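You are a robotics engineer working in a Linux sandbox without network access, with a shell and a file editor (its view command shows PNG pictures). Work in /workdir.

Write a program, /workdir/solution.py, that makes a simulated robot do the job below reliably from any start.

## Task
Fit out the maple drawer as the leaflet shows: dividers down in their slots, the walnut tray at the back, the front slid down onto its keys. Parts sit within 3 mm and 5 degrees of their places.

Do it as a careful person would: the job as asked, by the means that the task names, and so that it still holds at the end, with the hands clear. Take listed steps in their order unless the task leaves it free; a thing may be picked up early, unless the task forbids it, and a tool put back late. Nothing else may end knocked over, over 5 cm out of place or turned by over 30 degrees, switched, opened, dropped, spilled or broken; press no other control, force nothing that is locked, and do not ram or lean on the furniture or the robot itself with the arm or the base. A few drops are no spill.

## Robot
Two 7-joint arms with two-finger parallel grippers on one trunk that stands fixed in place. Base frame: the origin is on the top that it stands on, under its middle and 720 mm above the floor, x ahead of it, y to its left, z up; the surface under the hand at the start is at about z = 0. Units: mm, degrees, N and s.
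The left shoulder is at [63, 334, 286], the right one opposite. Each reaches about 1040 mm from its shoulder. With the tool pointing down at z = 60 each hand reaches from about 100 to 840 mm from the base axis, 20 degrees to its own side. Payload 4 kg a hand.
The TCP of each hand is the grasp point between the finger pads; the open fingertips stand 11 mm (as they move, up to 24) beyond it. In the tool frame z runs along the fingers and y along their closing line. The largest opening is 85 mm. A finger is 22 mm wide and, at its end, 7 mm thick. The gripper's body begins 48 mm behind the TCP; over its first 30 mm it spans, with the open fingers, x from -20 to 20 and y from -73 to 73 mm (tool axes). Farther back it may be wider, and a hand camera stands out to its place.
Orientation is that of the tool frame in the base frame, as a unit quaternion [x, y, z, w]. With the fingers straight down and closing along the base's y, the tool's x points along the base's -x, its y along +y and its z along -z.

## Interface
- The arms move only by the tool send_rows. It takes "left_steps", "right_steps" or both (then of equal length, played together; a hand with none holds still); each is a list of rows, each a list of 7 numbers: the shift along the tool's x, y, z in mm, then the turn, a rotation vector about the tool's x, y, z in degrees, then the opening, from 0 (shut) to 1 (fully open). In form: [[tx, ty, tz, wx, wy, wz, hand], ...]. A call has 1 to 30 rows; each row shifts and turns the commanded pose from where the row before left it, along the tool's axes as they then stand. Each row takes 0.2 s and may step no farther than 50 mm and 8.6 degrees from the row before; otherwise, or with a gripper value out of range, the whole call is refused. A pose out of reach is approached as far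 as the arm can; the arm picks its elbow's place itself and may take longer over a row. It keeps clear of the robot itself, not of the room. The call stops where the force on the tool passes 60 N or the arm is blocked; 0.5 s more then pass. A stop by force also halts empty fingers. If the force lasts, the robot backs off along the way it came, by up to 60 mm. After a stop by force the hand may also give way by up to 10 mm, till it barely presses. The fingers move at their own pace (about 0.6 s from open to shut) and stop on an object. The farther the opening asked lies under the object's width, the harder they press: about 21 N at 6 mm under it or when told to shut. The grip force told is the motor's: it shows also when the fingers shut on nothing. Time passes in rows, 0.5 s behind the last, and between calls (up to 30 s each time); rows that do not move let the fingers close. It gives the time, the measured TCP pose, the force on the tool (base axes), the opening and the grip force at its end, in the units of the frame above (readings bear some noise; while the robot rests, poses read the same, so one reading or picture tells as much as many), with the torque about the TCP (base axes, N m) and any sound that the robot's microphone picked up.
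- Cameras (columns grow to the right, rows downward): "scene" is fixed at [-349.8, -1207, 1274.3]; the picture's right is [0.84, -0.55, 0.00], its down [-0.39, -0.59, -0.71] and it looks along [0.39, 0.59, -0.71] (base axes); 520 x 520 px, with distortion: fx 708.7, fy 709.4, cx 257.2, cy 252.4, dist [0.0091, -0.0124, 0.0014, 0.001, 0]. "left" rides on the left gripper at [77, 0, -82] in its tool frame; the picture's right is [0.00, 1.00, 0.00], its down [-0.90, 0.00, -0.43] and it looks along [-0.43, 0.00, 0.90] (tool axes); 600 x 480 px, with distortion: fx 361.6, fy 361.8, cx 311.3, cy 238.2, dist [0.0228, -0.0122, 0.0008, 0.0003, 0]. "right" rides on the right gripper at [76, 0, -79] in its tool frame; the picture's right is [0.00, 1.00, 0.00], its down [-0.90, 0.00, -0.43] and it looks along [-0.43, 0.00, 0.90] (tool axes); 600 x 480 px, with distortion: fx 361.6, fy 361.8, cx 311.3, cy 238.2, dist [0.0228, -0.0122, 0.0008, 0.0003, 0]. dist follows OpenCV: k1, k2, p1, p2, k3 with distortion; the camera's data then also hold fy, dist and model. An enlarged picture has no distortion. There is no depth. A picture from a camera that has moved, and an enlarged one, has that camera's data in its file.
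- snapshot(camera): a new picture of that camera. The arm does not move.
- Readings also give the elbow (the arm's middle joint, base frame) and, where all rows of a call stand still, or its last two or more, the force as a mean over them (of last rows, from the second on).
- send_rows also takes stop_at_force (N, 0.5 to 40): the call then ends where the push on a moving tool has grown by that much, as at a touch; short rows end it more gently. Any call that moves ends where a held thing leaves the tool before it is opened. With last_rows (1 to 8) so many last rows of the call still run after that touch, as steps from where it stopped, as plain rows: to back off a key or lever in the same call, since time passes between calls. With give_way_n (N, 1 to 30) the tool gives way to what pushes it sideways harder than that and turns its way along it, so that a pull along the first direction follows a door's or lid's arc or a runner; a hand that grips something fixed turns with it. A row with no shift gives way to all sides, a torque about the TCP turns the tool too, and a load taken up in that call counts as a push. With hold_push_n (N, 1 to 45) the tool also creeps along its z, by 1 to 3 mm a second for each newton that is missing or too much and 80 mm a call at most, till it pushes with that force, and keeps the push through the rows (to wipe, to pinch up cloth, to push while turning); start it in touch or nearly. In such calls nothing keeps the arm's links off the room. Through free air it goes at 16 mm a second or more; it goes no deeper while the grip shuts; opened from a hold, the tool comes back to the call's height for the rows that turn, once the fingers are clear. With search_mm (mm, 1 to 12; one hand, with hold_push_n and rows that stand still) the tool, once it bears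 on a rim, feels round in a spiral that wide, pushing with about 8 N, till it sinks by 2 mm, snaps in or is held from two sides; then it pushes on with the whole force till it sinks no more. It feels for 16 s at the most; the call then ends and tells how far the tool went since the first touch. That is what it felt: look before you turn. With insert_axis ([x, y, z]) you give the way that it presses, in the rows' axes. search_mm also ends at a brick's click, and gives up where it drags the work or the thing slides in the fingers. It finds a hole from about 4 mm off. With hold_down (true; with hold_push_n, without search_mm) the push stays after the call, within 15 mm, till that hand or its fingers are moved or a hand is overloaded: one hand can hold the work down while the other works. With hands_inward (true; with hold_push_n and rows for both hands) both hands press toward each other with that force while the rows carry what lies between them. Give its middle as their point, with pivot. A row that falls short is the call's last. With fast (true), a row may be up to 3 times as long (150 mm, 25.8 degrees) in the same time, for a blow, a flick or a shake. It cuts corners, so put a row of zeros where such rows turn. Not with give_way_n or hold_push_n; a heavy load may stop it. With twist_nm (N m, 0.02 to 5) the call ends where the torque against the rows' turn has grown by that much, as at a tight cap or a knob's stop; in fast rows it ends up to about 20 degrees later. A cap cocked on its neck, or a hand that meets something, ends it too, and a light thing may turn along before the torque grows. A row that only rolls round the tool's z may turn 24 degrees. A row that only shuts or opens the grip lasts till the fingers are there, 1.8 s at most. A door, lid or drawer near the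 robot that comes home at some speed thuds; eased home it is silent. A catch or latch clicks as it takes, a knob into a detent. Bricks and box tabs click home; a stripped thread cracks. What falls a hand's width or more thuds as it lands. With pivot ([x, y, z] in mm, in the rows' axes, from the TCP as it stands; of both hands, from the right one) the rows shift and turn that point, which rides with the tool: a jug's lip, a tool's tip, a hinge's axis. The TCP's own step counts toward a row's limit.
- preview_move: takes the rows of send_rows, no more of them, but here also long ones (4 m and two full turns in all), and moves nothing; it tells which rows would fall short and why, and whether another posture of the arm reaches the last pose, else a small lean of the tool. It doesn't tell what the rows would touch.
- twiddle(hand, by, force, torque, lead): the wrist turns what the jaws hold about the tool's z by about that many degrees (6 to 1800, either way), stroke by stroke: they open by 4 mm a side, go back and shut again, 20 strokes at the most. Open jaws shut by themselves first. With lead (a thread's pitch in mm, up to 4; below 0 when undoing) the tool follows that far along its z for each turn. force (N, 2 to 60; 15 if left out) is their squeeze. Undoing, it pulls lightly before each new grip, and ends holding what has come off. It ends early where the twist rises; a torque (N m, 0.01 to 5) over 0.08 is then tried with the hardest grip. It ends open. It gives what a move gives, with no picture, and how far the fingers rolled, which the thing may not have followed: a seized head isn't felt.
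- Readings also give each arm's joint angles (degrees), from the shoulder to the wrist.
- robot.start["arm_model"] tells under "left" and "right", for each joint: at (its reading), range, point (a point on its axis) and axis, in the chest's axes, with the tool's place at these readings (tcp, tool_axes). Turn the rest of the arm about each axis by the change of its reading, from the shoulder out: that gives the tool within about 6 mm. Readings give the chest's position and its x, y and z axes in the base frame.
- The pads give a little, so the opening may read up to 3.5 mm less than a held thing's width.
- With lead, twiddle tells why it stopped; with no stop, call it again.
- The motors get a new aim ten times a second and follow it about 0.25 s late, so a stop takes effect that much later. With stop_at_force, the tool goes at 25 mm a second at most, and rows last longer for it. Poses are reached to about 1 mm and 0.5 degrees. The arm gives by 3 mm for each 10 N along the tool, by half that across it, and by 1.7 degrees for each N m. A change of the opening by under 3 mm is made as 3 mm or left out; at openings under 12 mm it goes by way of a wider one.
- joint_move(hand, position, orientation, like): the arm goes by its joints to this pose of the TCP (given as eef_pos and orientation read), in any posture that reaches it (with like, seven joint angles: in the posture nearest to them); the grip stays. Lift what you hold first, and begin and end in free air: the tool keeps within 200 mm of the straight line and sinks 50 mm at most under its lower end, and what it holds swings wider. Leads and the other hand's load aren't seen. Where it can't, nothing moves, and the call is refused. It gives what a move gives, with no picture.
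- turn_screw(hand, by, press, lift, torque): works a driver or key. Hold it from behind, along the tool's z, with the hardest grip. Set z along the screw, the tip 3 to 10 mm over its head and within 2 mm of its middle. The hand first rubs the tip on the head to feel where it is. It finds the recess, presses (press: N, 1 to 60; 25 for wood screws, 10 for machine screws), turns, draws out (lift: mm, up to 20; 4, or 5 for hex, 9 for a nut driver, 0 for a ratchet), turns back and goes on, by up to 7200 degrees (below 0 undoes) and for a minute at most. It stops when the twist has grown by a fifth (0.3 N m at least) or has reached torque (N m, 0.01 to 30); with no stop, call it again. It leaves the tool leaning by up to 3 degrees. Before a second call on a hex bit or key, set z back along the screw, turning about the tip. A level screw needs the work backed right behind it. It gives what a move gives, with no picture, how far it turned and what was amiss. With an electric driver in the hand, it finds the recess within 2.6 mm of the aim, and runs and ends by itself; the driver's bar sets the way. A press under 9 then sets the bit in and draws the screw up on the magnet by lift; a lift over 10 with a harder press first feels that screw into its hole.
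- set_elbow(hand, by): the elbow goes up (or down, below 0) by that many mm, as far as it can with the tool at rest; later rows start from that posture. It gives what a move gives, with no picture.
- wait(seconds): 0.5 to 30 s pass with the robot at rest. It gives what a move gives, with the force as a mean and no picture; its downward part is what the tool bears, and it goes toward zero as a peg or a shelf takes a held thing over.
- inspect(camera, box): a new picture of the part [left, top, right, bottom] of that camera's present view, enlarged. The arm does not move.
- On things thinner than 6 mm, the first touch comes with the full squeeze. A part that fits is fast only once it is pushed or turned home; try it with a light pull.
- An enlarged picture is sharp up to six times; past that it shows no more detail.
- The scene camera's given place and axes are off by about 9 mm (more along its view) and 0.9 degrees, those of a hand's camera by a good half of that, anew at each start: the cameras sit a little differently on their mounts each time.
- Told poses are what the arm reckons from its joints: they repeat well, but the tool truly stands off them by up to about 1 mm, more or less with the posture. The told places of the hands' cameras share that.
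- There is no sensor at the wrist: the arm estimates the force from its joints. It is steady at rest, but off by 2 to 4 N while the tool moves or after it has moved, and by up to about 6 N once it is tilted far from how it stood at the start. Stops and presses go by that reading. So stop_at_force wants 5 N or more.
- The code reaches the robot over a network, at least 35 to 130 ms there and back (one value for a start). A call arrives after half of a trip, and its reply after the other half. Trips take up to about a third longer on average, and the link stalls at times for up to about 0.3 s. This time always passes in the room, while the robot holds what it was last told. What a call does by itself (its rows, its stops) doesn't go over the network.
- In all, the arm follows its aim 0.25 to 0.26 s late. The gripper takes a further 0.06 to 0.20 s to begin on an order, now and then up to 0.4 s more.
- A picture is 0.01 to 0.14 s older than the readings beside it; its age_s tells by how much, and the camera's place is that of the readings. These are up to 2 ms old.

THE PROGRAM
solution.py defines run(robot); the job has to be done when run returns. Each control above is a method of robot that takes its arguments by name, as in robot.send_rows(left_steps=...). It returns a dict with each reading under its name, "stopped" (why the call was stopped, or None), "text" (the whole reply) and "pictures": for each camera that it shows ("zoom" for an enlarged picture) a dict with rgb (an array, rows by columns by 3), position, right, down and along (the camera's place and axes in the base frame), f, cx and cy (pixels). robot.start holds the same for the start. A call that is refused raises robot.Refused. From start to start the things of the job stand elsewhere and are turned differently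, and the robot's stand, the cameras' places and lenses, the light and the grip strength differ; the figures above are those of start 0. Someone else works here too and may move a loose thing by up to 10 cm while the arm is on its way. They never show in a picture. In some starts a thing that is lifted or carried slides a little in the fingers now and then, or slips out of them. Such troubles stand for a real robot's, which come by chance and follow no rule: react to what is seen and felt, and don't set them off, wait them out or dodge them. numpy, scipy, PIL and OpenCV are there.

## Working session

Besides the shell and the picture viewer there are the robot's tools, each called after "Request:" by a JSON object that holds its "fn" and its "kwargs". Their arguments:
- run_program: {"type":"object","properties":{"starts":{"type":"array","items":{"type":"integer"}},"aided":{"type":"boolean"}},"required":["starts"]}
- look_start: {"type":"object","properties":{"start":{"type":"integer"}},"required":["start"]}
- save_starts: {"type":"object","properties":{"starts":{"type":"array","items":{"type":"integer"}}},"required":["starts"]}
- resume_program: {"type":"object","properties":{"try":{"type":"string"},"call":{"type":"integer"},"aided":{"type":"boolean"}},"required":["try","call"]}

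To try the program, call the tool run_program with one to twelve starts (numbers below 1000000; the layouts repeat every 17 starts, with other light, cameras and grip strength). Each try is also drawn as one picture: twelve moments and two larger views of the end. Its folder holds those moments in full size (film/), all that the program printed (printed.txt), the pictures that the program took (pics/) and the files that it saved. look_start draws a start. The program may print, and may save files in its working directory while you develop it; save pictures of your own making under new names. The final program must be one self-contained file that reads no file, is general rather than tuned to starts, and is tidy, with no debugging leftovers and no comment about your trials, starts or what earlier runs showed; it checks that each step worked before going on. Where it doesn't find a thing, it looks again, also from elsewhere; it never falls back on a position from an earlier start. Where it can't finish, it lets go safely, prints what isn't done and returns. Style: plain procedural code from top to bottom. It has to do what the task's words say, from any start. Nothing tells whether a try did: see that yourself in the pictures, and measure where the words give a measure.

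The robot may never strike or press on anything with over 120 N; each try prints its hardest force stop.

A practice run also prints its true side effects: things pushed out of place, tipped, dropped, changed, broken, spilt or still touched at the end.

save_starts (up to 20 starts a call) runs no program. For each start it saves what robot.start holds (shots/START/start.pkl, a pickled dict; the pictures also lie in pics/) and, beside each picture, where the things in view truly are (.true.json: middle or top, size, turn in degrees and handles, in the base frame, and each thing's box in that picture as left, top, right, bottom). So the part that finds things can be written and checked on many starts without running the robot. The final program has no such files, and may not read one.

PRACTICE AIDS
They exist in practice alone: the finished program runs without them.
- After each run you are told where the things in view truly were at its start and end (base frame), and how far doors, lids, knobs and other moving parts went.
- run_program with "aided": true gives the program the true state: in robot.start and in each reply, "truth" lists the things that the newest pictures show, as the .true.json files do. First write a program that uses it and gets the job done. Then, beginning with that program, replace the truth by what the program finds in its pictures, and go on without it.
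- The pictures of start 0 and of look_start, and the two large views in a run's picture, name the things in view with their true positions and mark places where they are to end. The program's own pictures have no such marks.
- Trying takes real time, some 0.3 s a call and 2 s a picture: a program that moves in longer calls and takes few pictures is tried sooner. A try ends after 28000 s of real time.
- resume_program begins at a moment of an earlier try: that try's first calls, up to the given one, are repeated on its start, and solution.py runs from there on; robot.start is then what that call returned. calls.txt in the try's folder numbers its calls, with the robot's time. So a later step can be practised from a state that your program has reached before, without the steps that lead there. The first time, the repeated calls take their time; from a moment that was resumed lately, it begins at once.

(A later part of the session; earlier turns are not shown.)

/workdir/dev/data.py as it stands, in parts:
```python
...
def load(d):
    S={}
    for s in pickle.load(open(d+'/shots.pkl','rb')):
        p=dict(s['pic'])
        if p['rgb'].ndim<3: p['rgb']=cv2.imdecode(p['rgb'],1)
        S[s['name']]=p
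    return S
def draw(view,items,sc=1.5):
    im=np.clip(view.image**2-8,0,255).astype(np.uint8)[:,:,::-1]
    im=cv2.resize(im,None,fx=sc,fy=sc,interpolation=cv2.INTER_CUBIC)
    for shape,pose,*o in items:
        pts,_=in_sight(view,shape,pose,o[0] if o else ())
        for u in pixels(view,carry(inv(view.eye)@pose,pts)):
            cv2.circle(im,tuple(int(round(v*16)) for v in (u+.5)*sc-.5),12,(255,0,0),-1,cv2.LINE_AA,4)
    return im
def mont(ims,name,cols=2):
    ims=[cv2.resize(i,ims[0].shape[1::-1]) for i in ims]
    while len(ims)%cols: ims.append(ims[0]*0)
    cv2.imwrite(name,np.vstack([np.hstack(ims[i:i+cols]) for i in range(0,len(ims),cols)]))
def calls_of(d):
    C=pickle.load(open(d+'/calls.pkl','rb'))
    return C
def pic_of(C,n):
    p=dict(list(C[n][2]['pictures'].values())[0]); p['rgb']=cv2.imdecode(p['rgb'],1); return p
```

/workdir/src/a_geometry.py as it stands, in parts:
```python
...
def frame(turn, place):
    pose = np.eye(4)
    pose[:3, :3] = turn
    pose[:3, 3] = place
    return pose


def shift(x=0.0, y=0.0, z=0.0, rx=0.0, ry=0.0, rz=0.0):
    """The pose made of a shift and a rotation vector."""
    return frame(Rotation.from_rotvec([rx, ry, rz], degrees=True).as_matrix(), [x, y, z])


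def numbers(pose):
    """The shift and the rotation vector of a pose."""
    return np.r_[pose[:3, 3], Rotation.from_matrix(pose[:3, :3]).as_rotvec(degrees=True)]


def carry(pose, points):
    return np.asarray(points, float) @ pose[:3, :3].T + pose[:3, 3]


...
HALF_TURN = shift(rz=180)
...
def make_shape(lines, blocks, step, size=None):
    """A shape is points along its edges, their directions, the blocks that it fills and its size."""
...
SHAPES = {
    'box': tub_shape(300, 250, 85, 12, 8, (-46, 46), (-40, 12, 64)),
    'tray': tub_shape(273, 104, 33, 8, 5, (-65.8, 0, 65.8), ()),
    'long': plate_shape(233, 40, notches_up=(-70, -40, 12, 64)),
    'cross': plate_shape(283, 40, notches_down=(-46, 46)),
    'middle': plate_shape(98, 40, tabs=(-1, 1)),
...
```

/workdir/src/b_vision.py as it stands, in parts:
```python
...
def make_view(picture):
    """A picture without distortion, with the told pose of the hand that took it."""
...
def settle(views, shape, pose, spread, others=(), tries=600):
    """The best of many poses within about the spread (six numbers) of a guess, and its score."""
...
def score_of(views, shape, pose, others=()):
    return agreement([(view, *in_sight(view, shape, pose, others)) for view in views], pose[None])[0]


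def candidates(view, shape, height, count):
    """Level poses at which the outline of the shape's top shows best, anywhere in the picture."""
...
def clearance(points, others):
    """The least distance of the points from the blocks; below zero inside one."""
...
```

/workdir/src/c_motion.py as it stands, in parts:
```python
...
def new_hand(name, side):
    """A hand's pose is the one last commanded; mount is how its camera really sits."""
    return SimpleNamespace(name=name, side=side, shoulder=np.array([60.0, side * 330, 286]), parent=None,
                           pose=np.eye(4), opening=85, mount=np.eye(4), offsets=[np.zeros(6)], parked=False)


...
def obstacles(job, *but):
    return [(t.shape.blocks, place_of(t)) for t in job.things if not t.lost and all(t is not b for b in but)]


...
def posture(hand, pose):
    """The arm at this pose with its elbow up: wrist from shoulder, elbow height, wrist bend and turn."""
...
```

```bash
cd /workdir; cut -c1-200 runs/013_start4/log.txt | head -110
```

```text
[2] travel left [500. 570. 300.] -105 True [-34.0, 48.0, 16.4, 43.7, -29.2, 117.1, -34.0] 40
[4] travel right [480. -90. 490.] 180 True [29.5, 29.2, -0.3, 33.2, 0.3, 117.6, -29.8] -30
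[5] box 0.66 [379.34 -32.81  88.17   0.     0.     2.76]
[6] travel right [394. -49. 330.] 133 True [43.2, 17.5, 4.8, 81.0, -1.6, 81.7, -85.2] -87
[8] travel right [396. -18. 330.] -137 True [34.8, 21.0, -12.4, 76.8, 4.6, 82.5, -4.2] 0
[10] travel right [ 304. -103.  308.] -137 True [29.1, -15.7, -9.1, 126.9, -7.8, 39.0, 9.6] 0
[12] travel right [364. -17. 330.] -47 True [42.4, 17.8, -4.9, 80.8, 1.6, 81.5, 85.6] 87
[13] calib right [ 2.2  -1.08  0.59  0.22  0.67  0.81  2.7  -9.7  -0.65 -0.07  0.09 -0.57] 0.19
[14] travel right [ 490. -420.  490.] 180 True [4.9, 21.5, 32.9, 48.0, -12.9, 113.0, 21.3] 12
[15] rack 0.49 [ 347.09 -415.21   46.13   -0.     -0.    -90.03]
[16] travel right [ 339. -429.  272.] 60 True [24.5, -0.2, 44.8, 113.3, 0.2, 67.0, -99.7] -100
[18] travel right [ 361. -423.  272.] 150 True [20.4, 3.2, 40.3, 110.7, -2.3, 66.7, -9.3] -13
[19] rack 0.58 [ 346.5  -415.59   45.16   -0.11    0.16  -90.12]
[19] tray 0.64 [ 328.51 -247.51   31.69    0.      0.    179.7 ]
[20] travel right [ 334. -266.  275.] 107 True [35.2, -1.9, 21.5, 114.5, 0.8, 67.3, -86.8] -86
[22] travel right [ 347. -242.  275.] -163 True [35.3, 0.8, 18.9, 111.8, -0.5, 67.2, 0.8] 0
[24] travel right [ 361. -238.  253.] -163 True [32.9, -14.9, 12.0, 137.7, 10.3, 27.2, -10.9] 0
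[26] travel right [ 323. -229.  275.] -73 True [77.2, -4.2, 54.0, 115.2, 3.7, 67.1, 82.2] 86
[27] refit box 0.65 [ 0.5   0.18 -0.39  0.02  0.11 -0.04]
[27] SEARCH tray 0.77 [ 330.23 -246.12   18.88 -163.65    0.35    0.  ]
[27] LIES [329.0, -248.0, 17.0] 0.0 tilt 0 found [ 330. -251.   35.] tilt 164 WRONG
[29] travel right [ 200. -570.  300.] 71 True [-27.1, 31.4, 78.1, 99.3, -30.0, 108.0, 3.0] -29
[30] elbow 48.48 [-53.2, 17.5, 32.4, 98.5, -20.8, 97.3, -18.9] None
[31] travel left [480.  90. 490.] 180 True [28.9, 29.2, -2.4, 33.2, 1.4, 117.6, -30.4] 30
[32] box 0.65 [393.84 -35.41  90.38   0.     0.     1.7 ]
[33] travel left [410. -21. 330.] -138 True [46.7, 25.7, 3.0, 69.0, -1.4, 85.5, -86.5] 87
[35] travel left [409. -52. 330.] 132 True [38.9, 29.9, -16.2, 63.6, 8.0, 87.5, -5.8] 0
[37] travel left [324.  41. 308.] 132 True [28.6, -6.8, -16.7, 120.4, -4.6, 36.2, 4.9] 0
[39] travel left [378. -50. 330.] 42 True [42.9, 26.3, -12.5, 68.8, 5.7, 85.3, 82.7] -87
[40] calib left [ 1.89  5.13 10.56 -0.2   0.34  0.1  -9.88 -5.22  0.09 -0.05  0.09  0.2 ] 0.17
[41] travel left [490. 420. 490.] 180 True [2.0, 20.9, 26.7, 48.0, -10.2, 112.7, 19.3] -12
[42] rack 0.56 [354.17 218.68  46.1    0.     0.    -0.31]
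[43] travel left [368. 210. 272.] 150 True [28.5, 5.4, 7.9, 108.0, -0.7, 66.6, 9.9] -9
[45] travel left [368. 227. 272.] -150 True [29.5, 4.8, 12.1, 108.6, -1.0, 66.8, -47.0] 48
[46] rack 0.62 [355.65 217.92  46.74  -0.04   0.02  -0.4 ]
[46] front 0.17 [ 134.41   49.69  108.08   -0.     -0.   -138.5 ]
[47] travel left [362. 236. 275.] -111 True [30.3, 3.3, 14.0, 109.5, -0.9, 67.4, -85.4] 87
[49] travel left [374. 211. 275.] 159 True [26.3, 6.0, 6.1, 106.4, -0.7, 67.8, 0.6] 0
[51] travel left [354. 218. 253.] 159 True [28.5, -14.3, 5.6, 137.6, 5.6, 26.8, -6.1] 0
[53] travel left [349. 200. 275.] 69 True [64.6, 3.1, 43.0, 110.5, -2.4, 67.0, 90.0] -87
[54] refit box 0.69 [-1.83  0.44  0.5   0.06 -0.14  0.04]
[54] SEARCH front 0.55 [567.28  45.15  10.34  70.88 -69.41 -67.62]
[54] LIES [362.0, 460.0, 53.0] 11.0 tilt 0 found [620.  46.  -0.] tilt 91 WRONG
[55] travel left [628.  63. 275.] -117 True [43.0, 55.5, 66.4, 39.9, -50.6, 102.9, -68.8] 88
[56] elbow 47.11 [33.2, 48.9, 25.9, 38.9, -19.1, 94.9, -80.1] None
[58] travel left [637.  38. 275.] 153 True [29.3, 52.3, 10.1, 30.4, -8.0, 97.4, 2.4] 0
[60] travel left [530.  92. 253.] 153 True [33.6, 14.8, 8.5, 108.2, -6.1, 27.4, 5.4] 0
[62] travel left [611.  29. 275.] 63 True [25.4, 48.8, -10.7, 38.1, 8.3, 93.5, 84.9] -88
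[63] refit box 0.67 [ 1.22  1.16 -0.48  0.03  0.07 -0.07]
[63] SEARCH front 0.32 [ 575.44   25.37    5.27  120.14 -117.57  -16.02]
[63] LIES [362.0, 460.0, 53.0] 11.0 tilt 0 found [601.  26.  53.] tilt 164 WRONG
[65] travel left [451. 319. 275.] -94 True [26.6, 14.0, 32.0, 98.3, -8.0, 70.0, -78.5] 87
[67] travel left [469. 299. 275.] 176 True [18.0, 15.5, 17.6, 95.0, -4.7, 69.9, 4.6] 0
[69] travel left [374. 306. 253.] 176 True [18.7, -14.7, 10.7, 137.7, 9.5, 27.3, -10.5] 0
[71] travel left [449. 281. 275.] 86 True [44.8, 16.4, 48.9, 98.7, -12.8, 70.7, 101.6] -87
[72] SEARCH front 0.53 [ 362.01  472.38    0.14   17.43 -178.94    1.06]
[72] LIES [362.0, 460.0, 53.0] 11.0 tilt 0 found [364. 461.  53.] tilt 179 OK
[74] travel left [354. 490. 275.] -65 True [36.8, 36.3, 104.9, 108.4, -35.1, 83.7, -39.4] 87
[75] elbow 82.53 [33.3, 10.8, 73.3, 108.2, -11.2, 69.0, -71.4] None
[77] travel left [379. 481. 275.] -155 True [17.4, 10.4, 50.8, 104.9, -8.5, 68.7, 10.6] 0
[79] travel left [344. 465. 253.] -155 True [16.8, -18.4, 30.8, 138.4, 28.8, 30.6, -31.6] 0
[81] travel left [370. 456. 275.] 115 True [91.4, -32.7, 82.6, 108.2, 33.4, 78.6, 46.9] -87
[82] elbow 61.63 [93.6, -12.2, 107.3, 108.3, 12.7, 68.3, 73.8] None
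[83] SEARCH front 0.39 [357.78 472.42 108.37 -17.62  -1.7   10.91]
[83] LIES [362.0, 460.0, 53.0] 11.0 tilt 0 found [363. 446.  62.] tilt 18 WRONG
[83] ===== long
[83] grip long left fit -20/-18 w 6.0 [ -0.   0.  20.  -0.  -0. 180.] room 4.5 turn 31
[84] travel left [355. 151. 161.] 180 True [170.2, -22.1, 131.1, 119.0, 22.4, 48.3, -51.8] 31
[85] refit long 0.71 [ 0.65  0.01  0.09 -0.22  0.   -0.01]
[88] closed 6.0 29.1 [-0.45  0.4   0.28 -0.22 -0.32 -0.1 ] [0.3, 0.0, 0.4]
[90] STOP  ['left hand out of reach, approached as far as the arm can: row 11 (row 11: joint 1 at its end (1 is at the shoulder); short by 8.0 mm and 4.0 degrees)']
[90] travel left [338. -41. 154.] -88 False [175.4, -53.5, 92.7, 107.3, 54.9, 77.3, -151.1] 145
[91] elbow 133.6 [175.4, -53.4, 92.7, 107.3, 54.9, 77.2, -151.1] None
[92] STOP  ['left hand out of reach, approached as far as the arm can: row 1 (row 1: joint 1 at its end (1 is at the shoulder); short by 16.0 mm and 7.0 degrees)']
[93] TRUE [-1.   0.  -0.9] tilt 0
[93] refit long 0.56 [-0.89 -0.24  0.   -0.    0.   -0.21]
[93] refit box 0.72 [-0.08 -1.96 -0.02 -0.04 -0.04  0.03]
[94] observer off [ 0.42 -0.11 -0.69]
[94] SLIDE 0.52 [ 0.72  0.34 -0.6   0.47  0.02  0.32]
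[95] STOP  ['left hand out of reach, approached as far as the arm can: row 1 (row 1: joint 1 at its end (1 is at the shoulder); short by 16.0 mm and 7.0 degrees)']
[96] STOP  ['left hand out of reach, approached as far as the arm can: row 1 (row 1: joint 1 at its end (1 is at the shoulder); short by 4.0 mm and 1.0 degrees)']
[97] TRUE [-0.1  0.7 -0.7] tilt 1
[97] refit long 0.58 [ 0.    0.03 -0.01 -0.    0.   -0.03]
[97] refit box 0.72 [ 0.37 -0.28  0.32 -0.02 -0.01 -0.04]
[98] STOP  ['left hand out of reach, approached as far as the arm can: row 1 (row 1: joint 1 at its end (1 is at the shoulder); short by 16.0 mm and 6.0 degrees)']
[98] LOWERED 1.2 [ 77.71 -12.27 116.9    0.05   0.8  -35.61] [0.2, 0.0, -0.6]
[99] STOP  ['left hand out of reach, approached as far as the arm can: row 1 (row 1: joint 1 at its end (1 is at the shoulder); short by 15.0 mm and 6.0 degrees)']
[99] LOWERED 1.7 [ 76.25 -13.46 118.    -0.35   1.05 -34.69] [0.6, 0.9, -0.5]
[100] STOP  ['left hand out of reach, approached as far as the arm can: row 1 (row 1: joint 1 at its end (1 is at the shoulder); short by 15.0 mm and 6.0 degrees)']
[100] LOWERED 2.2 [ 75.45 -13.03 117.4   -0.35   1.21 -34.12] [1.5, 0.1, -3.7]
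[101] STOP  ['left hand out of reach, approached as far as the arm can: row 1 (row 1: joint 1 at its end (1 is at the shoulder); short by 5.0 mm and 2.0 degrees)']
[102] STOP  ['left hand out of reach, approached as far as the arm can: row 3 (row 3: joint 1 at its end (1 is at the shoulder); short by 15.0 mm and 6.0 degrees)']
[102] travel left [338. -43. 154.] -88 False [175.4, -52.5, 93.4, 107.0, 54.5, 75.6, -155.6] 145
[103] elbow 127.95 [175.5, -51.5, 94.6, 107.0, 53.6, 74.5, -154.7] None
[104] STOP  ['left hand out of reach, approached as far as the arm can: row 1 (row 1: joint 1 at its end (1 is at the shoulder); short by 15.0 mm and 6.0 degrees)']
[105] TRUESLIP [-0.5  0.5 -1.2] tilt 2
[105] refit long 0.57 [-0.01  0.01  0.   -0.    0.    0.02]
[105] refit box 0.71 [-0.02  0.13 -0.16  0.03 -0.03 -0.01]
[106] observer off [ 0.17  0.17 -0.89]
[106] SLIDE 0.51 [ 1.15  0.19 -0.53  0.69  0.08  0.35]
[107] STOP  ['left hand out of reach, approached as far as the arm can: row 1 (row 1: joint 1 at its end (1 is at the shoulder); short by 19.0 mm and 8.0 degrees)']
[108] STOP  ['left hand out of reach, approached as far as the arm can: row 1 (row 1: joint 1 at its end (1 is at the shoulder); short by 4.0 mm and 1.0 degrees)']
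[109] TRUESLIP [ 0.2  0.  -0.9] tilt 2
[109] refit long 0.55 [-0.   -0.01 -0.01 -0.    0.    0.  ]
[109] refit box 0.71 [-0.15 -0.12 -0.07  0.   -0.01 -0.  ]
[110] STOP  ['left hand out of reach, approached as far as the arm can: row 1 (row 1: joint 1 at its end (1 is at the shoulder); short by 20.0 mm and 7.0 degrees)']
[110] LOWERED 1.2 [ 70.86 -16.39 120.04  -1.1    1.96 -30.91] [0.6, 0.7, 0.0]
[111] STOP  ['left hand out of reach, approached as far as the arm can: row 1 (row 1: joint 1 at its end (1 is at the shoulder); short by 17.0 mm and 7.0 degrees)']
[111] LOWERED 1.7 [ 69.62 -17.76 120.84  -1.09   1.95 -30.3 ] [1.2, 2.2, -1.6]
[112] STOP  ['left hand out of reach, approached as far as the arm can: row 1 (row 1: joint 1 at its end (1 is at the shoulder); short by 17.0 mm and 7.0 degrees)']
```

View /workdir/runs/013_start4/film.png

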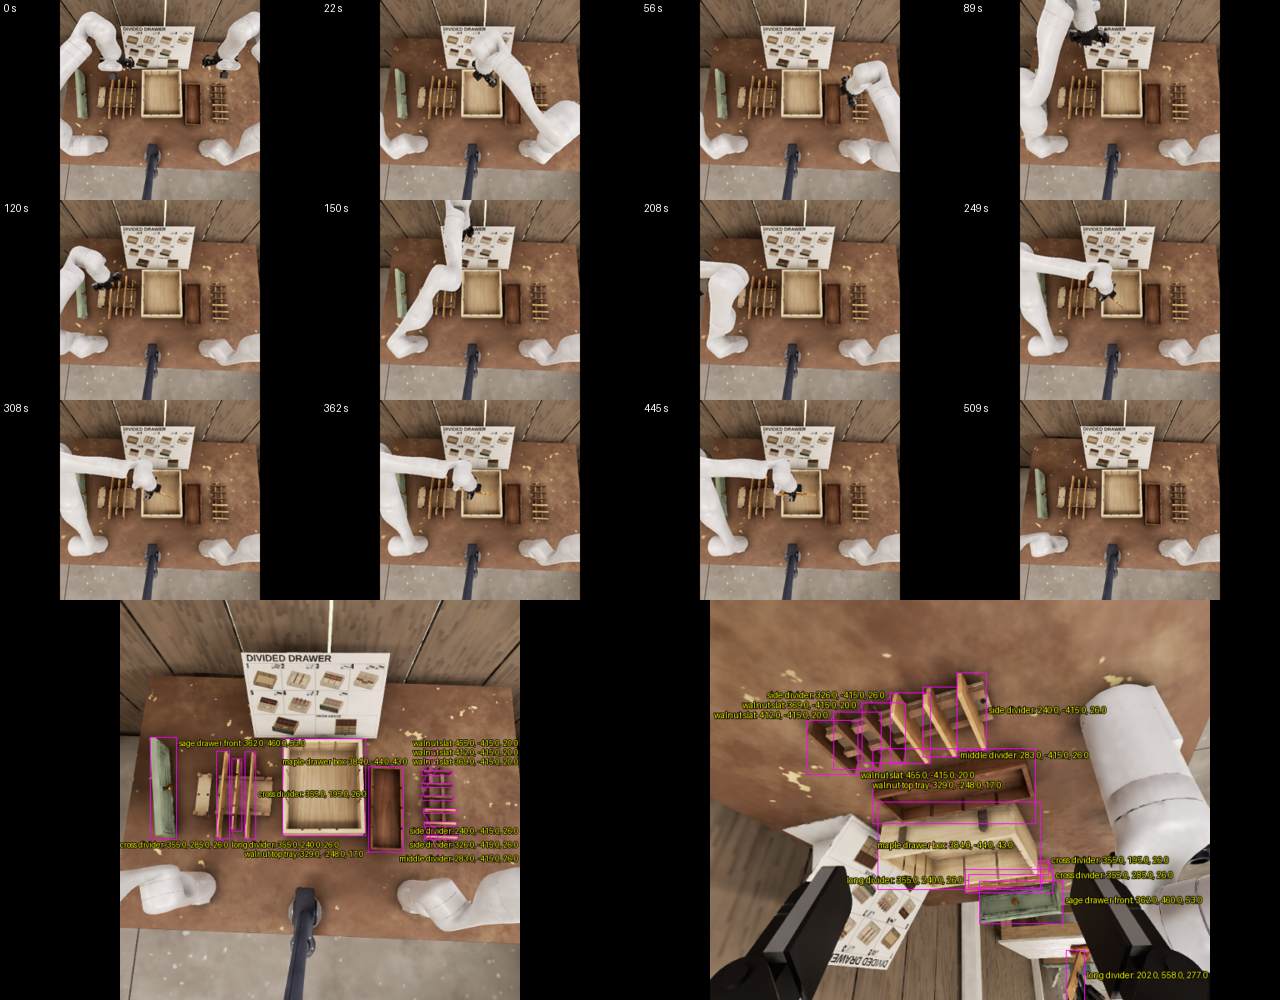

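```bash
cd /workdir; cat > /tmp/t11.py <<'E'
exec(open('dev/data.py').read())
C=calls_of('runs/013_start4')
am=C[0][2]['arm_model']
for h in am:
    print(h)
    for j in am[h]['joints'] if 'joints' in am[h] else am[h]: print(j)
    print({k:v for k,v in am[h].items() if k!='joints'} if isinstance(am[h],dict) else '')
E
python3 /tmp/t11.py; grep -n "joint_move" -r /tmp/src_v1 runs/*/calls.txt | head -5
```

```text
left
at
range
point
axis
slides
tcp
tool_axes
{'at': [-2.29, 15.99, -36.05, 81.46, 9.36, 85.52, 146.59], 'range': [[-175.0, 175.0], [-126.0, 126.0], [-175.0, 175.0], [2.0, 145.0], [-175.0, 175.0], [-117.0, 117.0], [-175.0, 175.0]], 'point': [[60.0, 330.0, -128.3], [59.8, 335.4, 0.0], [117.5, 344.1, 202.3], [172.0, 341.1, 405.5], [342.0, 221.3, 390.4], [430.1, 163.0, 382.2], [430.1, 162.9, 214.7]], 'axis': [[0.0, 0.0, -1.0], [-0.04, 0.9992, 0.0], [0.2753, 0.011, 0.9613], [0.5329, 0.8305, -0.1621], [0.8322, -0.5491, -0.0775], [0.5507, 0.8347, 0.0001], [0.0005, -0.0002, -1.0]], 'slides': [False, False, False, False, False, False, False], 'tcp': [430.1, 162.8, 72.7], 'tool_axes': [[-1.0, 0.0001, -0.0005], [0.0001, 1.0, -0.0002], [0.0005, -0.0002, -1.0]]}
right
at
range
point
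axis
slides
tcp
tool_axes
{'at': [-44.22, 30.83, -81.58, 84.2, 30.42, 90.71, 144.44], 'range': [[-175.0, 175.0], [-126.0, 126.0], [-175.0, 175.0], [2.0, 145.0], [-175.0, 175.0], [-117.0, 117.0], [-175.0, 175.0]], 'point': [[60.0, -330.0, -128.3], [56.3, -333.9, 0.0], [129.1, -413.6, 180.7], [203.1, -484.4, 364.6], [369.4, -358.6, 370.3], [455.4, -296.8, 371.6], [455.2, -296.6, 204.2]], 'axis': [[0.0, 0.0, 1.0], [0.6974, 0.7167, 0.0], [-0.3673, 0.3574, -0.8587], [-0.5066, 0.6973, 0.507], [-0.8131, -0.5819, -0.0122], [-0.582, 0.8132, 0.0008], [0.0006, -0.0006, 1.0]], 'slides': [False, False, False, False, False, False, False], 'tcp': [455.1, -296.5, 62.1], 'tool_axes': [[-1.0, -0.0005, 0.0006], [-0.0005, 1.0, 0.0006], [-0.0006, 0.0006, -1.0]]}
```

```bash
cd /workdir; python3 dev/mont.py 2>/dev/null | head -3; cat dev/mont.py; ls runs/013_start4 | head -30; ls runs/013_start4/pics | head -5; ls runs/013_start4/pics | wc -l
```

```text
import sys
from PIL import Image
def mont(files,out,cols=3,rot=0,scale=1.0):
    ims=[Image.open(f).convert('RGB').rotate(rot,expand=True) for f in files]
    ims=[i.resize((int(i.width*scale),int(i.height*scale)),Image.LANCZOS) for i in ims]
    w=max(i.width for i in ims);h=max(i.height for i in ims)
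    W=Image.new('RGB',(w*cols,h*((len(ims)+cols-1)//cols)))
    for k,i in enumerate(ims): W.paste(i,((k%cols)*w,(k//cols)*h))
    W.save(out)
if __name__=='__main__':
    mont(sys.argv[5:],sys.argv[1],int(sys.argv[2]),int(sys.argv[3]),float(sys.argv[4]))
calls.pkl
calls.txt
film
film.png
fit023search.jpg
fit027box.jpg
fit050search.jpg
fit054box.jpg
fit059search.jpg
fit063box.jpg
fit068search.jpg
fit078search.jpg
fit085long.jpg
fit093box.jpg
fit093long.jpg
fit094obs.jpg
fit097box.jpg
fit097long.jpg
fit105box.jpg
fit105long.jpg
fit106obs.jpg
fit109box.jpg
fit109long.jpg
fit117box.jpg
fit117long.jpg
fit118obs.jpg
fit121box.jpg
fit121long.jpg
fit129box.jpg
fit129long.jpg
000_left.json
000_left.png
000_right.json
000_right.png
000_scene.json
254
```

```bash
cd /workdir; cat > /tmp/t12.py <<'E'
exec(open('dev/data.py').read())
C=calls_of('runs/013_start4')
mont([pic_of(C,n)['rgb'][:,:,::-1] for n in (42,68,70,73,78,83)],'/tmp/m.jpg',3)
E
python3 /tmp/t12.py
```

```text
Traceback (most recent call last):
  File "/tmp/t12.py", line 3, in <module>
    mont([pic_of(C,n)['rgb'][:,:,::-1] for n in (42,68,70,73,78,83)],'/tmp/m.jpg',3)
          ~~~~~~^^^^^
  File "<string>", line 38, in pic_of
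IndexError: list index out of range
```

View /tmp/m.jpg

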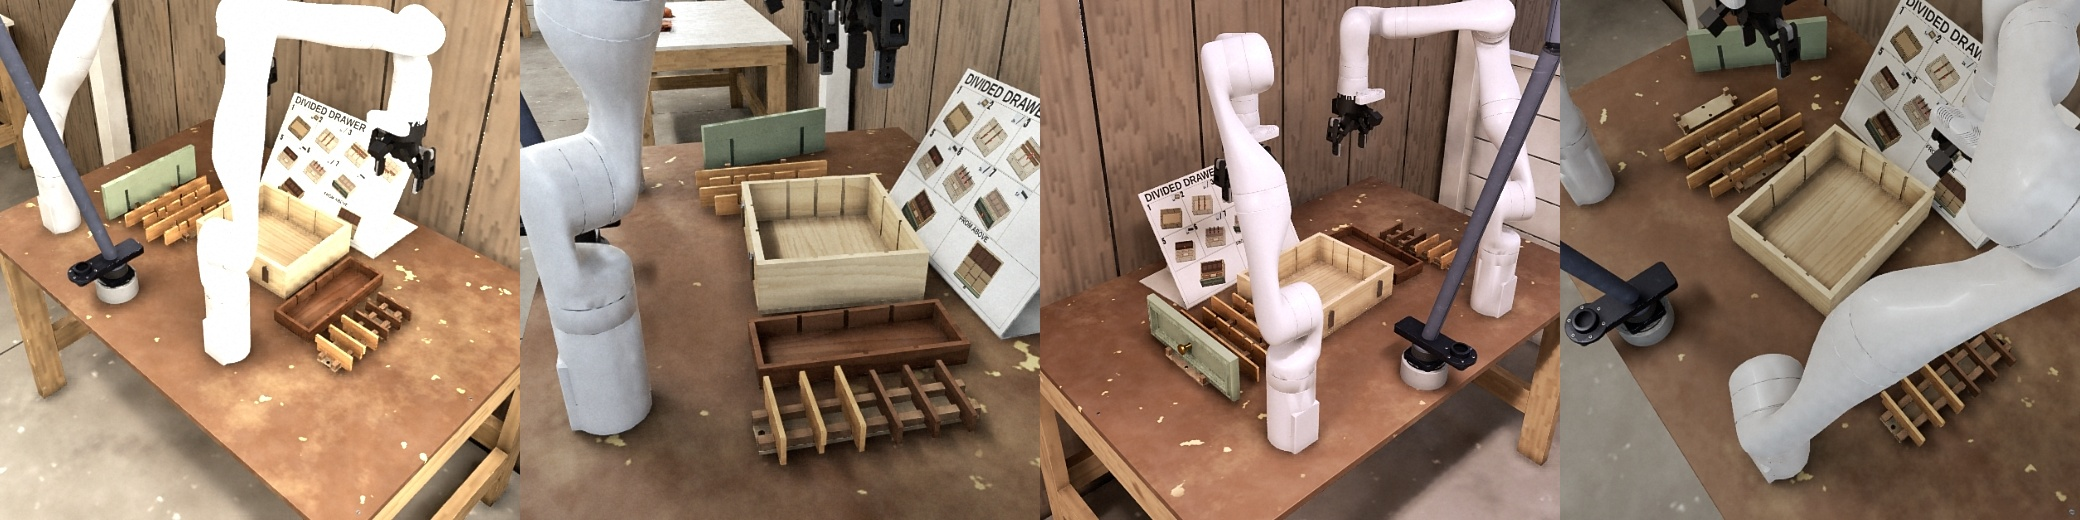

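```bash
cd /workdir; cat > /tmp/t12.py <<'E'
exec(open('dev/data.py').read())
C=calls_of('runs/013_start4')
ns=[n for n in range(40,85) if C[n][0]=='snapshot']; print(ns)
mont([pic_of(C,n)['rgb'][:,:,::-1] for n in [ns[1]]+ns[-5:]],'/tmp/m.jpg',3)
E
python3 /tmp/t12.py
```

```text
[40, 42, 44, 46, 48, 50, 52, 54, 57, 59, 61, 63, 66, 68, 70, 72, 76, 78, 80, 83]
```

View /tmp/m.jpg

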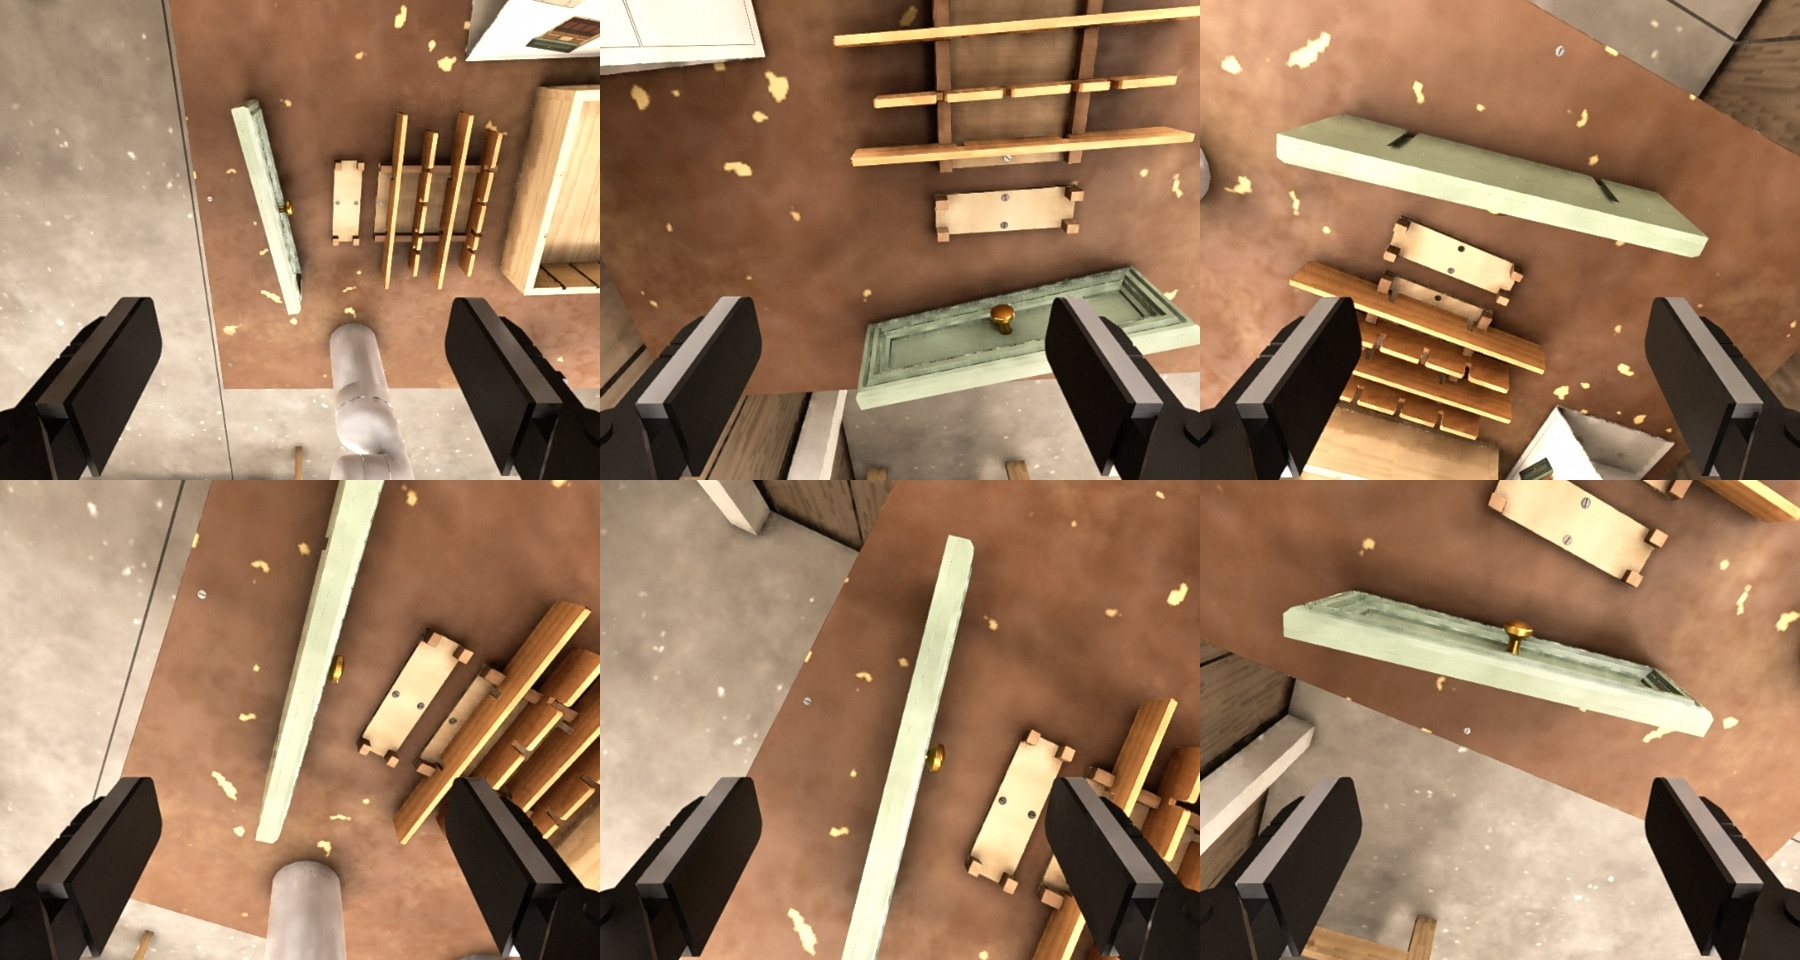

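```bash
cd /workdir; cat >> dev/data.py <<'E'
def load_all():
    import types
    g=globals()
    for f in sorted(glob.glob('/workdir/src/[c-z]_*.py')):
        src=''.join(l for l in open(f).read().splitlines(True))
        exec(compile(src,f,'exec'),g)
    g['log']=lambda *a: print(*[round(float(x),2) if isinstance(x,(float,np.floating)) else x for x in a])
    for n in('show','note','true_held','searched','tried','checkpoint'): g[n]=lambda *a,**k:None
def searches_of(d):
    C=calls_of(d); out=[]
    for _,slim,kind,spot,pose,score,ts,job in pickle.load(open(d+'/notes.pkl','rb'))[0]:
        views=[]
        for n,eye,blockers in slim:
            c=next(i for i,c in enumerate(C) if isinstance(c[2],dict) and c[2].get('n')==n)
            v=make_view(pic_of(C,c)); v.told=v.eye; v.eye=eye; v.blockers=blockers; v.n=n; views.append(v)
        job=pickle.loads(job)
        for t in job.things: t.shape=SHAPES[t.kind]
        out.append(SimpleNamespace(views=views,kind=kind,spot=spot,pose=pose,score=score,truth=ts,job=job,run=d))
    return out
E
cat > /tmp/t12.py <<'E'
exec(open('dev/data.py').read()); load_all()
C=calls_of('runs/013_start4')
S=searches_of('runs/013_start4')
job=S[1].job
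v=make_view(pic_of(C,42)); v.eye=v.eye@job.hands[0].mount
for p in candidates(v,SHAPES['front'],107,12): print(numbers(p), settle([v],SHAPES['front'],p,(5,5,4,0,0,1.5),(),300)[1],settle([v],SHAPES['front'],p@HALF_TURN,(5,5,4,0,0,1.5),(),300)[1], clearance(carry(p,SHAPES['front'].points),obstacles(job)))
T=shift(362,460,105,rz=11)@shift(y=12)
P,s=settle([v],SHAPES['front'],T,(2,2,2,0,0,1));print(numbers(P),s)
ims=[draw(v,[(SHAPES['front'],P)],2)]
P,s=settle(S[-1].views,SHAPES['front'],T,(2,2,2,0,0,1));print(numbers(P),s)
ims+=[draw(w,[(SHAPES['front'],P)],2) for w in (S[-1].views[0],S[-1].views[1],S[-1].views[3])]
mont([i[:700] for i in ims],'/tmp/m.jpg')
E
python3 /tmp/t12.py
```

```text
[ 97.94  26.71 107.     0.     0.    40.5 ] 0.3347869273356475 0.35321451598852216 31.680803977489145
[135.44 809.21 107.     0.     0.   136.5 ] 0.36150299875359787 0.37615740247168394 99.0
[112.94  39.21 107.     0.     0.    40.5 ] 0.3382327917850379 0.3604971567789714 13.23089765223655
[ 85.44  16.71 107.     0.     0.    40.5 ] 0.3430215094287323 0.3534043097811123 33.130745380094744
[120.44 824.21 107.     0.     0.   136.5 ] 0.37625335293565776 0.37437392322257096 99.0
[130.44  54.21 107.     0.     0.    40.5 ] 0.33644469030972185 0.3746454830252968 -0.6849711954635893
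[ 65.44  -0.79 107.     0.     0.    40.5 ] 0.3394194024098492 0.35567333204630713 41.041190286806284
[ 97.94 844.21 107.     0.     0.   136.5 ] 0.3885358119115038 0.3772135905303289 99.0
[147.94  69.21 107.     0.     0.    40.5 ] 0.346221923828125 0.35636102897414834 0.8319499865369195
[362.94 471.71 107.     0.     0.    12.  ] 0.5263767320923354 0.38166374594478286 99.0
[107.94  99.21 107.     0.     0.    36.  ] 0.26945432580035666 0.18188899186636898 -2.514189502410744
[115.44 104.21 107.     0.     0.    36.  ] 0.26655467970546703 0.3141743569147019 2.5383364390688428
[359.72 472.44 105.06   0.     0.    10.91] 0.5276461000795718
[360.   472.32 106.17   0.     0.    11.03] 0.5606924370874332
```

View /tmp/m.jpg

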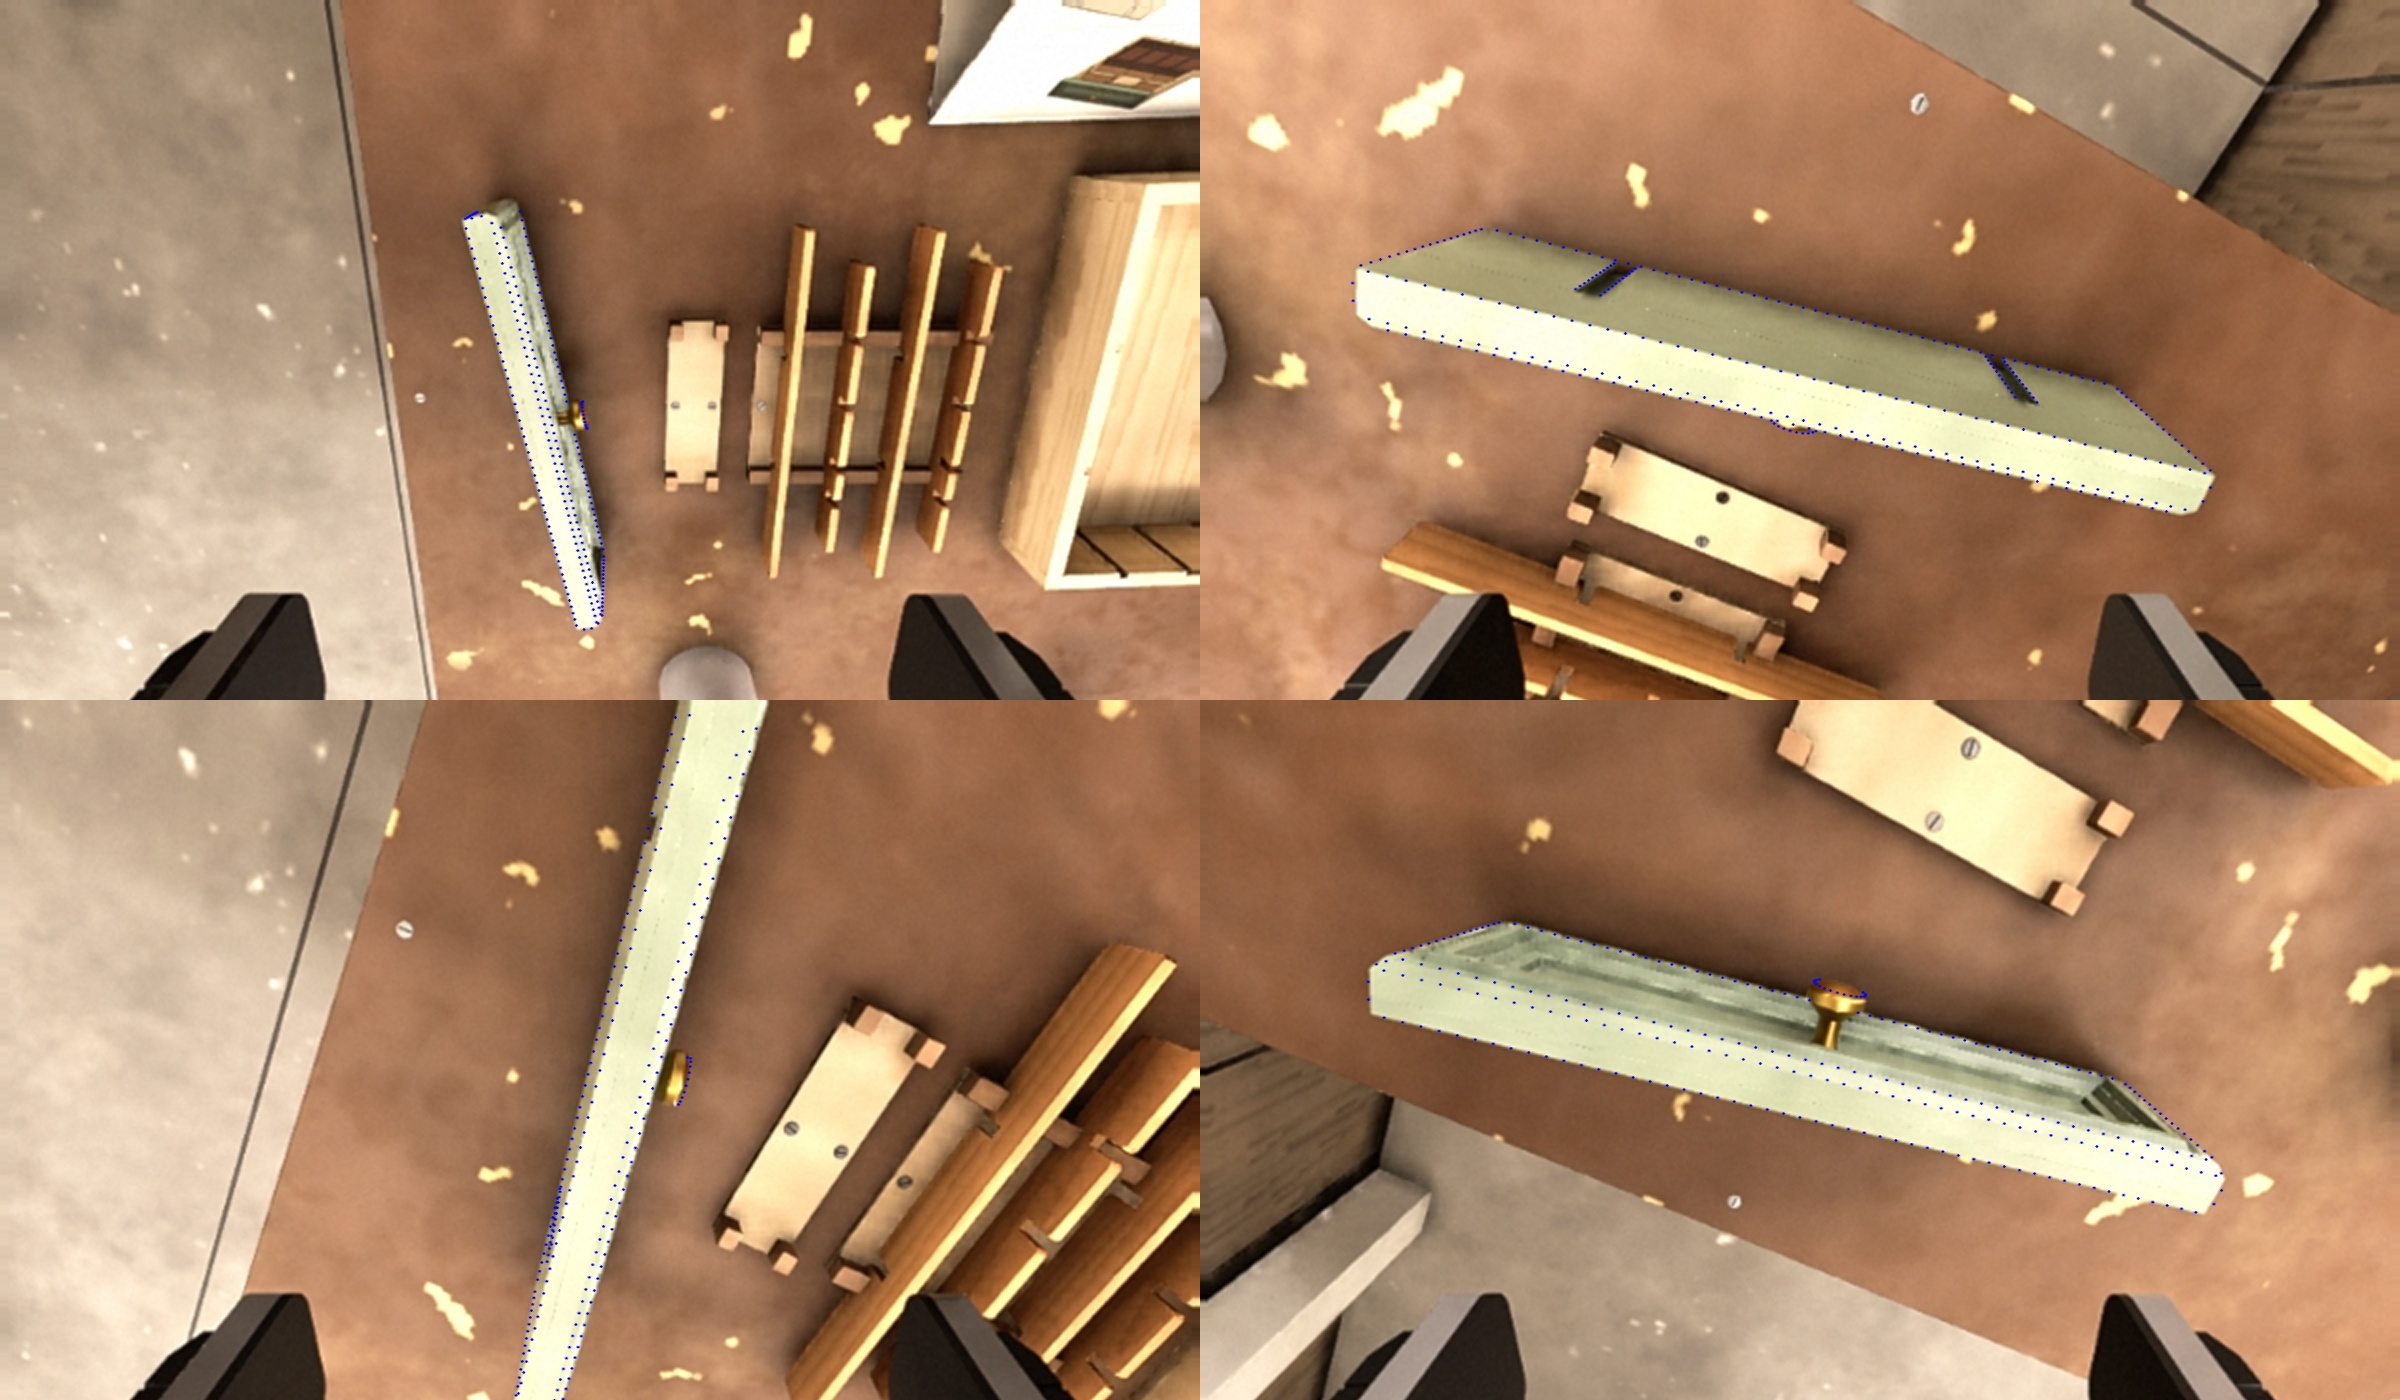

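```bash
cd /workdir; cat > /tmp/t13.py <<'E'
exec(open('dev/data.py').read()); load_all()
C=calls_of('runs/013_start4')
def joints(hand,pose):
    wrist = pose[:3, 3] - 309.5 * pose[:3, 2] - hand.shoulder
    span = min(max(norm(wrist), 120), 734)
    az=np.degrees(np.arctan2(wrist[1],wrist[0]))
    up = np.degrees(np.arctan2(norm(wrist[:2]),wrist[2]) - np.arccos((421 ** 2 + span ** 2 - 314 ** 2) / (842 * span)))
    el = np.degrees(np.arccos((span**2-421**2-314**2)/(842*314)))
    e=Rotation.from_matrix((inv(shift(rz=az)@shift(ry=up+el))@pose@HALF_TURN)[:3,:3]).as_euler('ZYZ',degrees=True)
    s=hand.side
    return np.array([-s*az,up,0,el,s*e[0],e[1],s*e[2]])
H=[new_hand('left',1),new_hand('right',-1)]
for n in (0,2,4,6,10,12,24,29,31,33,37,39,43,47,60,62):
    r=C[n][2]
    for h in H:
        P=frame(Rotation.from_quat(r[h.name+'_orientation']).as_matrix(),r[h.name+'_eef_pos'])
        if n==0 or any(k.startswith(h.name) for k in C[n][1]): print(n,h.name,r[h.name+'_joint angles'],joints(h,P).round(),round(posture(h,P).turn))
S=searches_of('runs/013_start4')
# bottom edges
def tub2(sh):
    l,w,h=sh.size; lines=[((-l/2+2,y,-h),(l/2-2,y,-h)) for y in(-w/2,w/2)]+[((x,-w/2+2,-h),(x,w/2-2,-h)) for x in(-l/2,l/2)]
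    a=make_shape(lines,sh.blocks,6,sh.size)
    lines=[((x,y,-2),(x,y,2-h)) for y in(-w/2,w/2) for x in(-l/2,l/2)]
    return a,make_shape(lines,sh.blocks,6,sh.size)
s=S[0]; 
P,sc=settle(s.views,SHAPES['tray'],shift(329,-248,33),(2,2,1,0,0,1)); print(sc,numbers(P),[score_of(s.views,a,P,obstacles(s.job)) for a in tub2(SHAPES['tray'])])
P=s.job.box.pose; print([score_of(s.views,a,P) for a in (SHAPES['box'],*tub2(SHAPES['box']))])
E
python3 /tmp/t13.py
```

```text
0 left [-2.3, 16.0, -36.0, 81.5, 9.4, 85.5, 146.6] [ 24.  13.   0.  82.   0.  85. 156.] -156
0 right [-44.2, 30.8, -81.6, 84.2, 30.4, 90.7, 144.4] [  5.  12.   0.  86.  -0.  83. 175.] 175
2 left [-34.0, 48.0, 16.4, 43.7, -29.2, 117.1, -34.0] [-40.  48.   0.  43. -20. 115. -40.] 40
4 right [29.5, 29.2, -0.3, 33.2, 0.3, 117.6, -29.8] [ 30.  29.   0.  33.   0. 117. -30.] -30
6 right [43.2, 17.5, 4.8, 81.0, -1.6, 81.7, -85.2] [ 40.  18.   0.  81.  -0.  82. -87.] -87
10 right [29.1, -15.7, -9.1, 126.9, -7.8, 39.0, 9.6] [ 42. -16.   0. 127.  -1.  38.   2.] 2
12 right [42.4, 17.8, -4.9, 80.8, 1.6, 81.5, 85.6] [46. 18.  0. 81.  0. 81. 87.] 87
24 right [32.9, -14.9, 12.0, 137.7, 10.3, 27.2, -10.9] [ 17. -14.   0. 137.   0.  27.   0.] 0
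29 right [-27.1, 31.4, 78.1, 99.3, -30.0, 108.0, 3.0] [-78.  16.   0.  98. -16.  94. -28.] -28
31 left [28.9, 29.2, -2.4, 33.2, 1.4, 117.6, -30.4] [ 30.  29.   0.  33.   0. 118. -30.] 30
33 left [46.7, 25.7, 3.0, 69.0, -1.4, 85.5, -86.5] [ 45.  26.   0.  69.  -0.  86. -88.] 88
37 left [28.6, -6.8, -16.7, 120.4, -4.6, 36.2, 4.9] [ 48.  -7.   0. 121.   1.  36.  -1.] 1
39 left [42.9, 26.3, -12.5, 68.8, 5.7, 85.3, 82.7] [50. 26.  0. 69.  0. 85. 87.] -87
43 left [28.5, 5.4, 7.9, 108.0, -0.7, 66.6, 9.9] [ 22.   6.   0. 108.   0.  66.   8.] -8
47 left [30.3, 3.3, 14.0, 109.5, -0.9, 67.4, -85.4] [ 17.   4.   0. 109.  -0.  67. -87.] 87
60 left [33.6, 14.8, 8.5, 108.2, -6.1, 27.4, 5.4] [ 27.  15.   0. 108.  -0.  27.   0.] 0
62 left [25.4, 48.8, -10.7, 38.1, 8.3, 93.5, 84.9] [29. 48.  0. 39.  0. 93. 88.] -88
0.6379844958965595 [ 327.73 -248.24   32.39    0.      0.     -0.28] [np.float64(0.37381180211117393), np.float64(0.3739621353149414)]
[np.float64(0.6507012174419602), np.float64(0.7263346061432104), np.float64(0.6866807236390955)]
```

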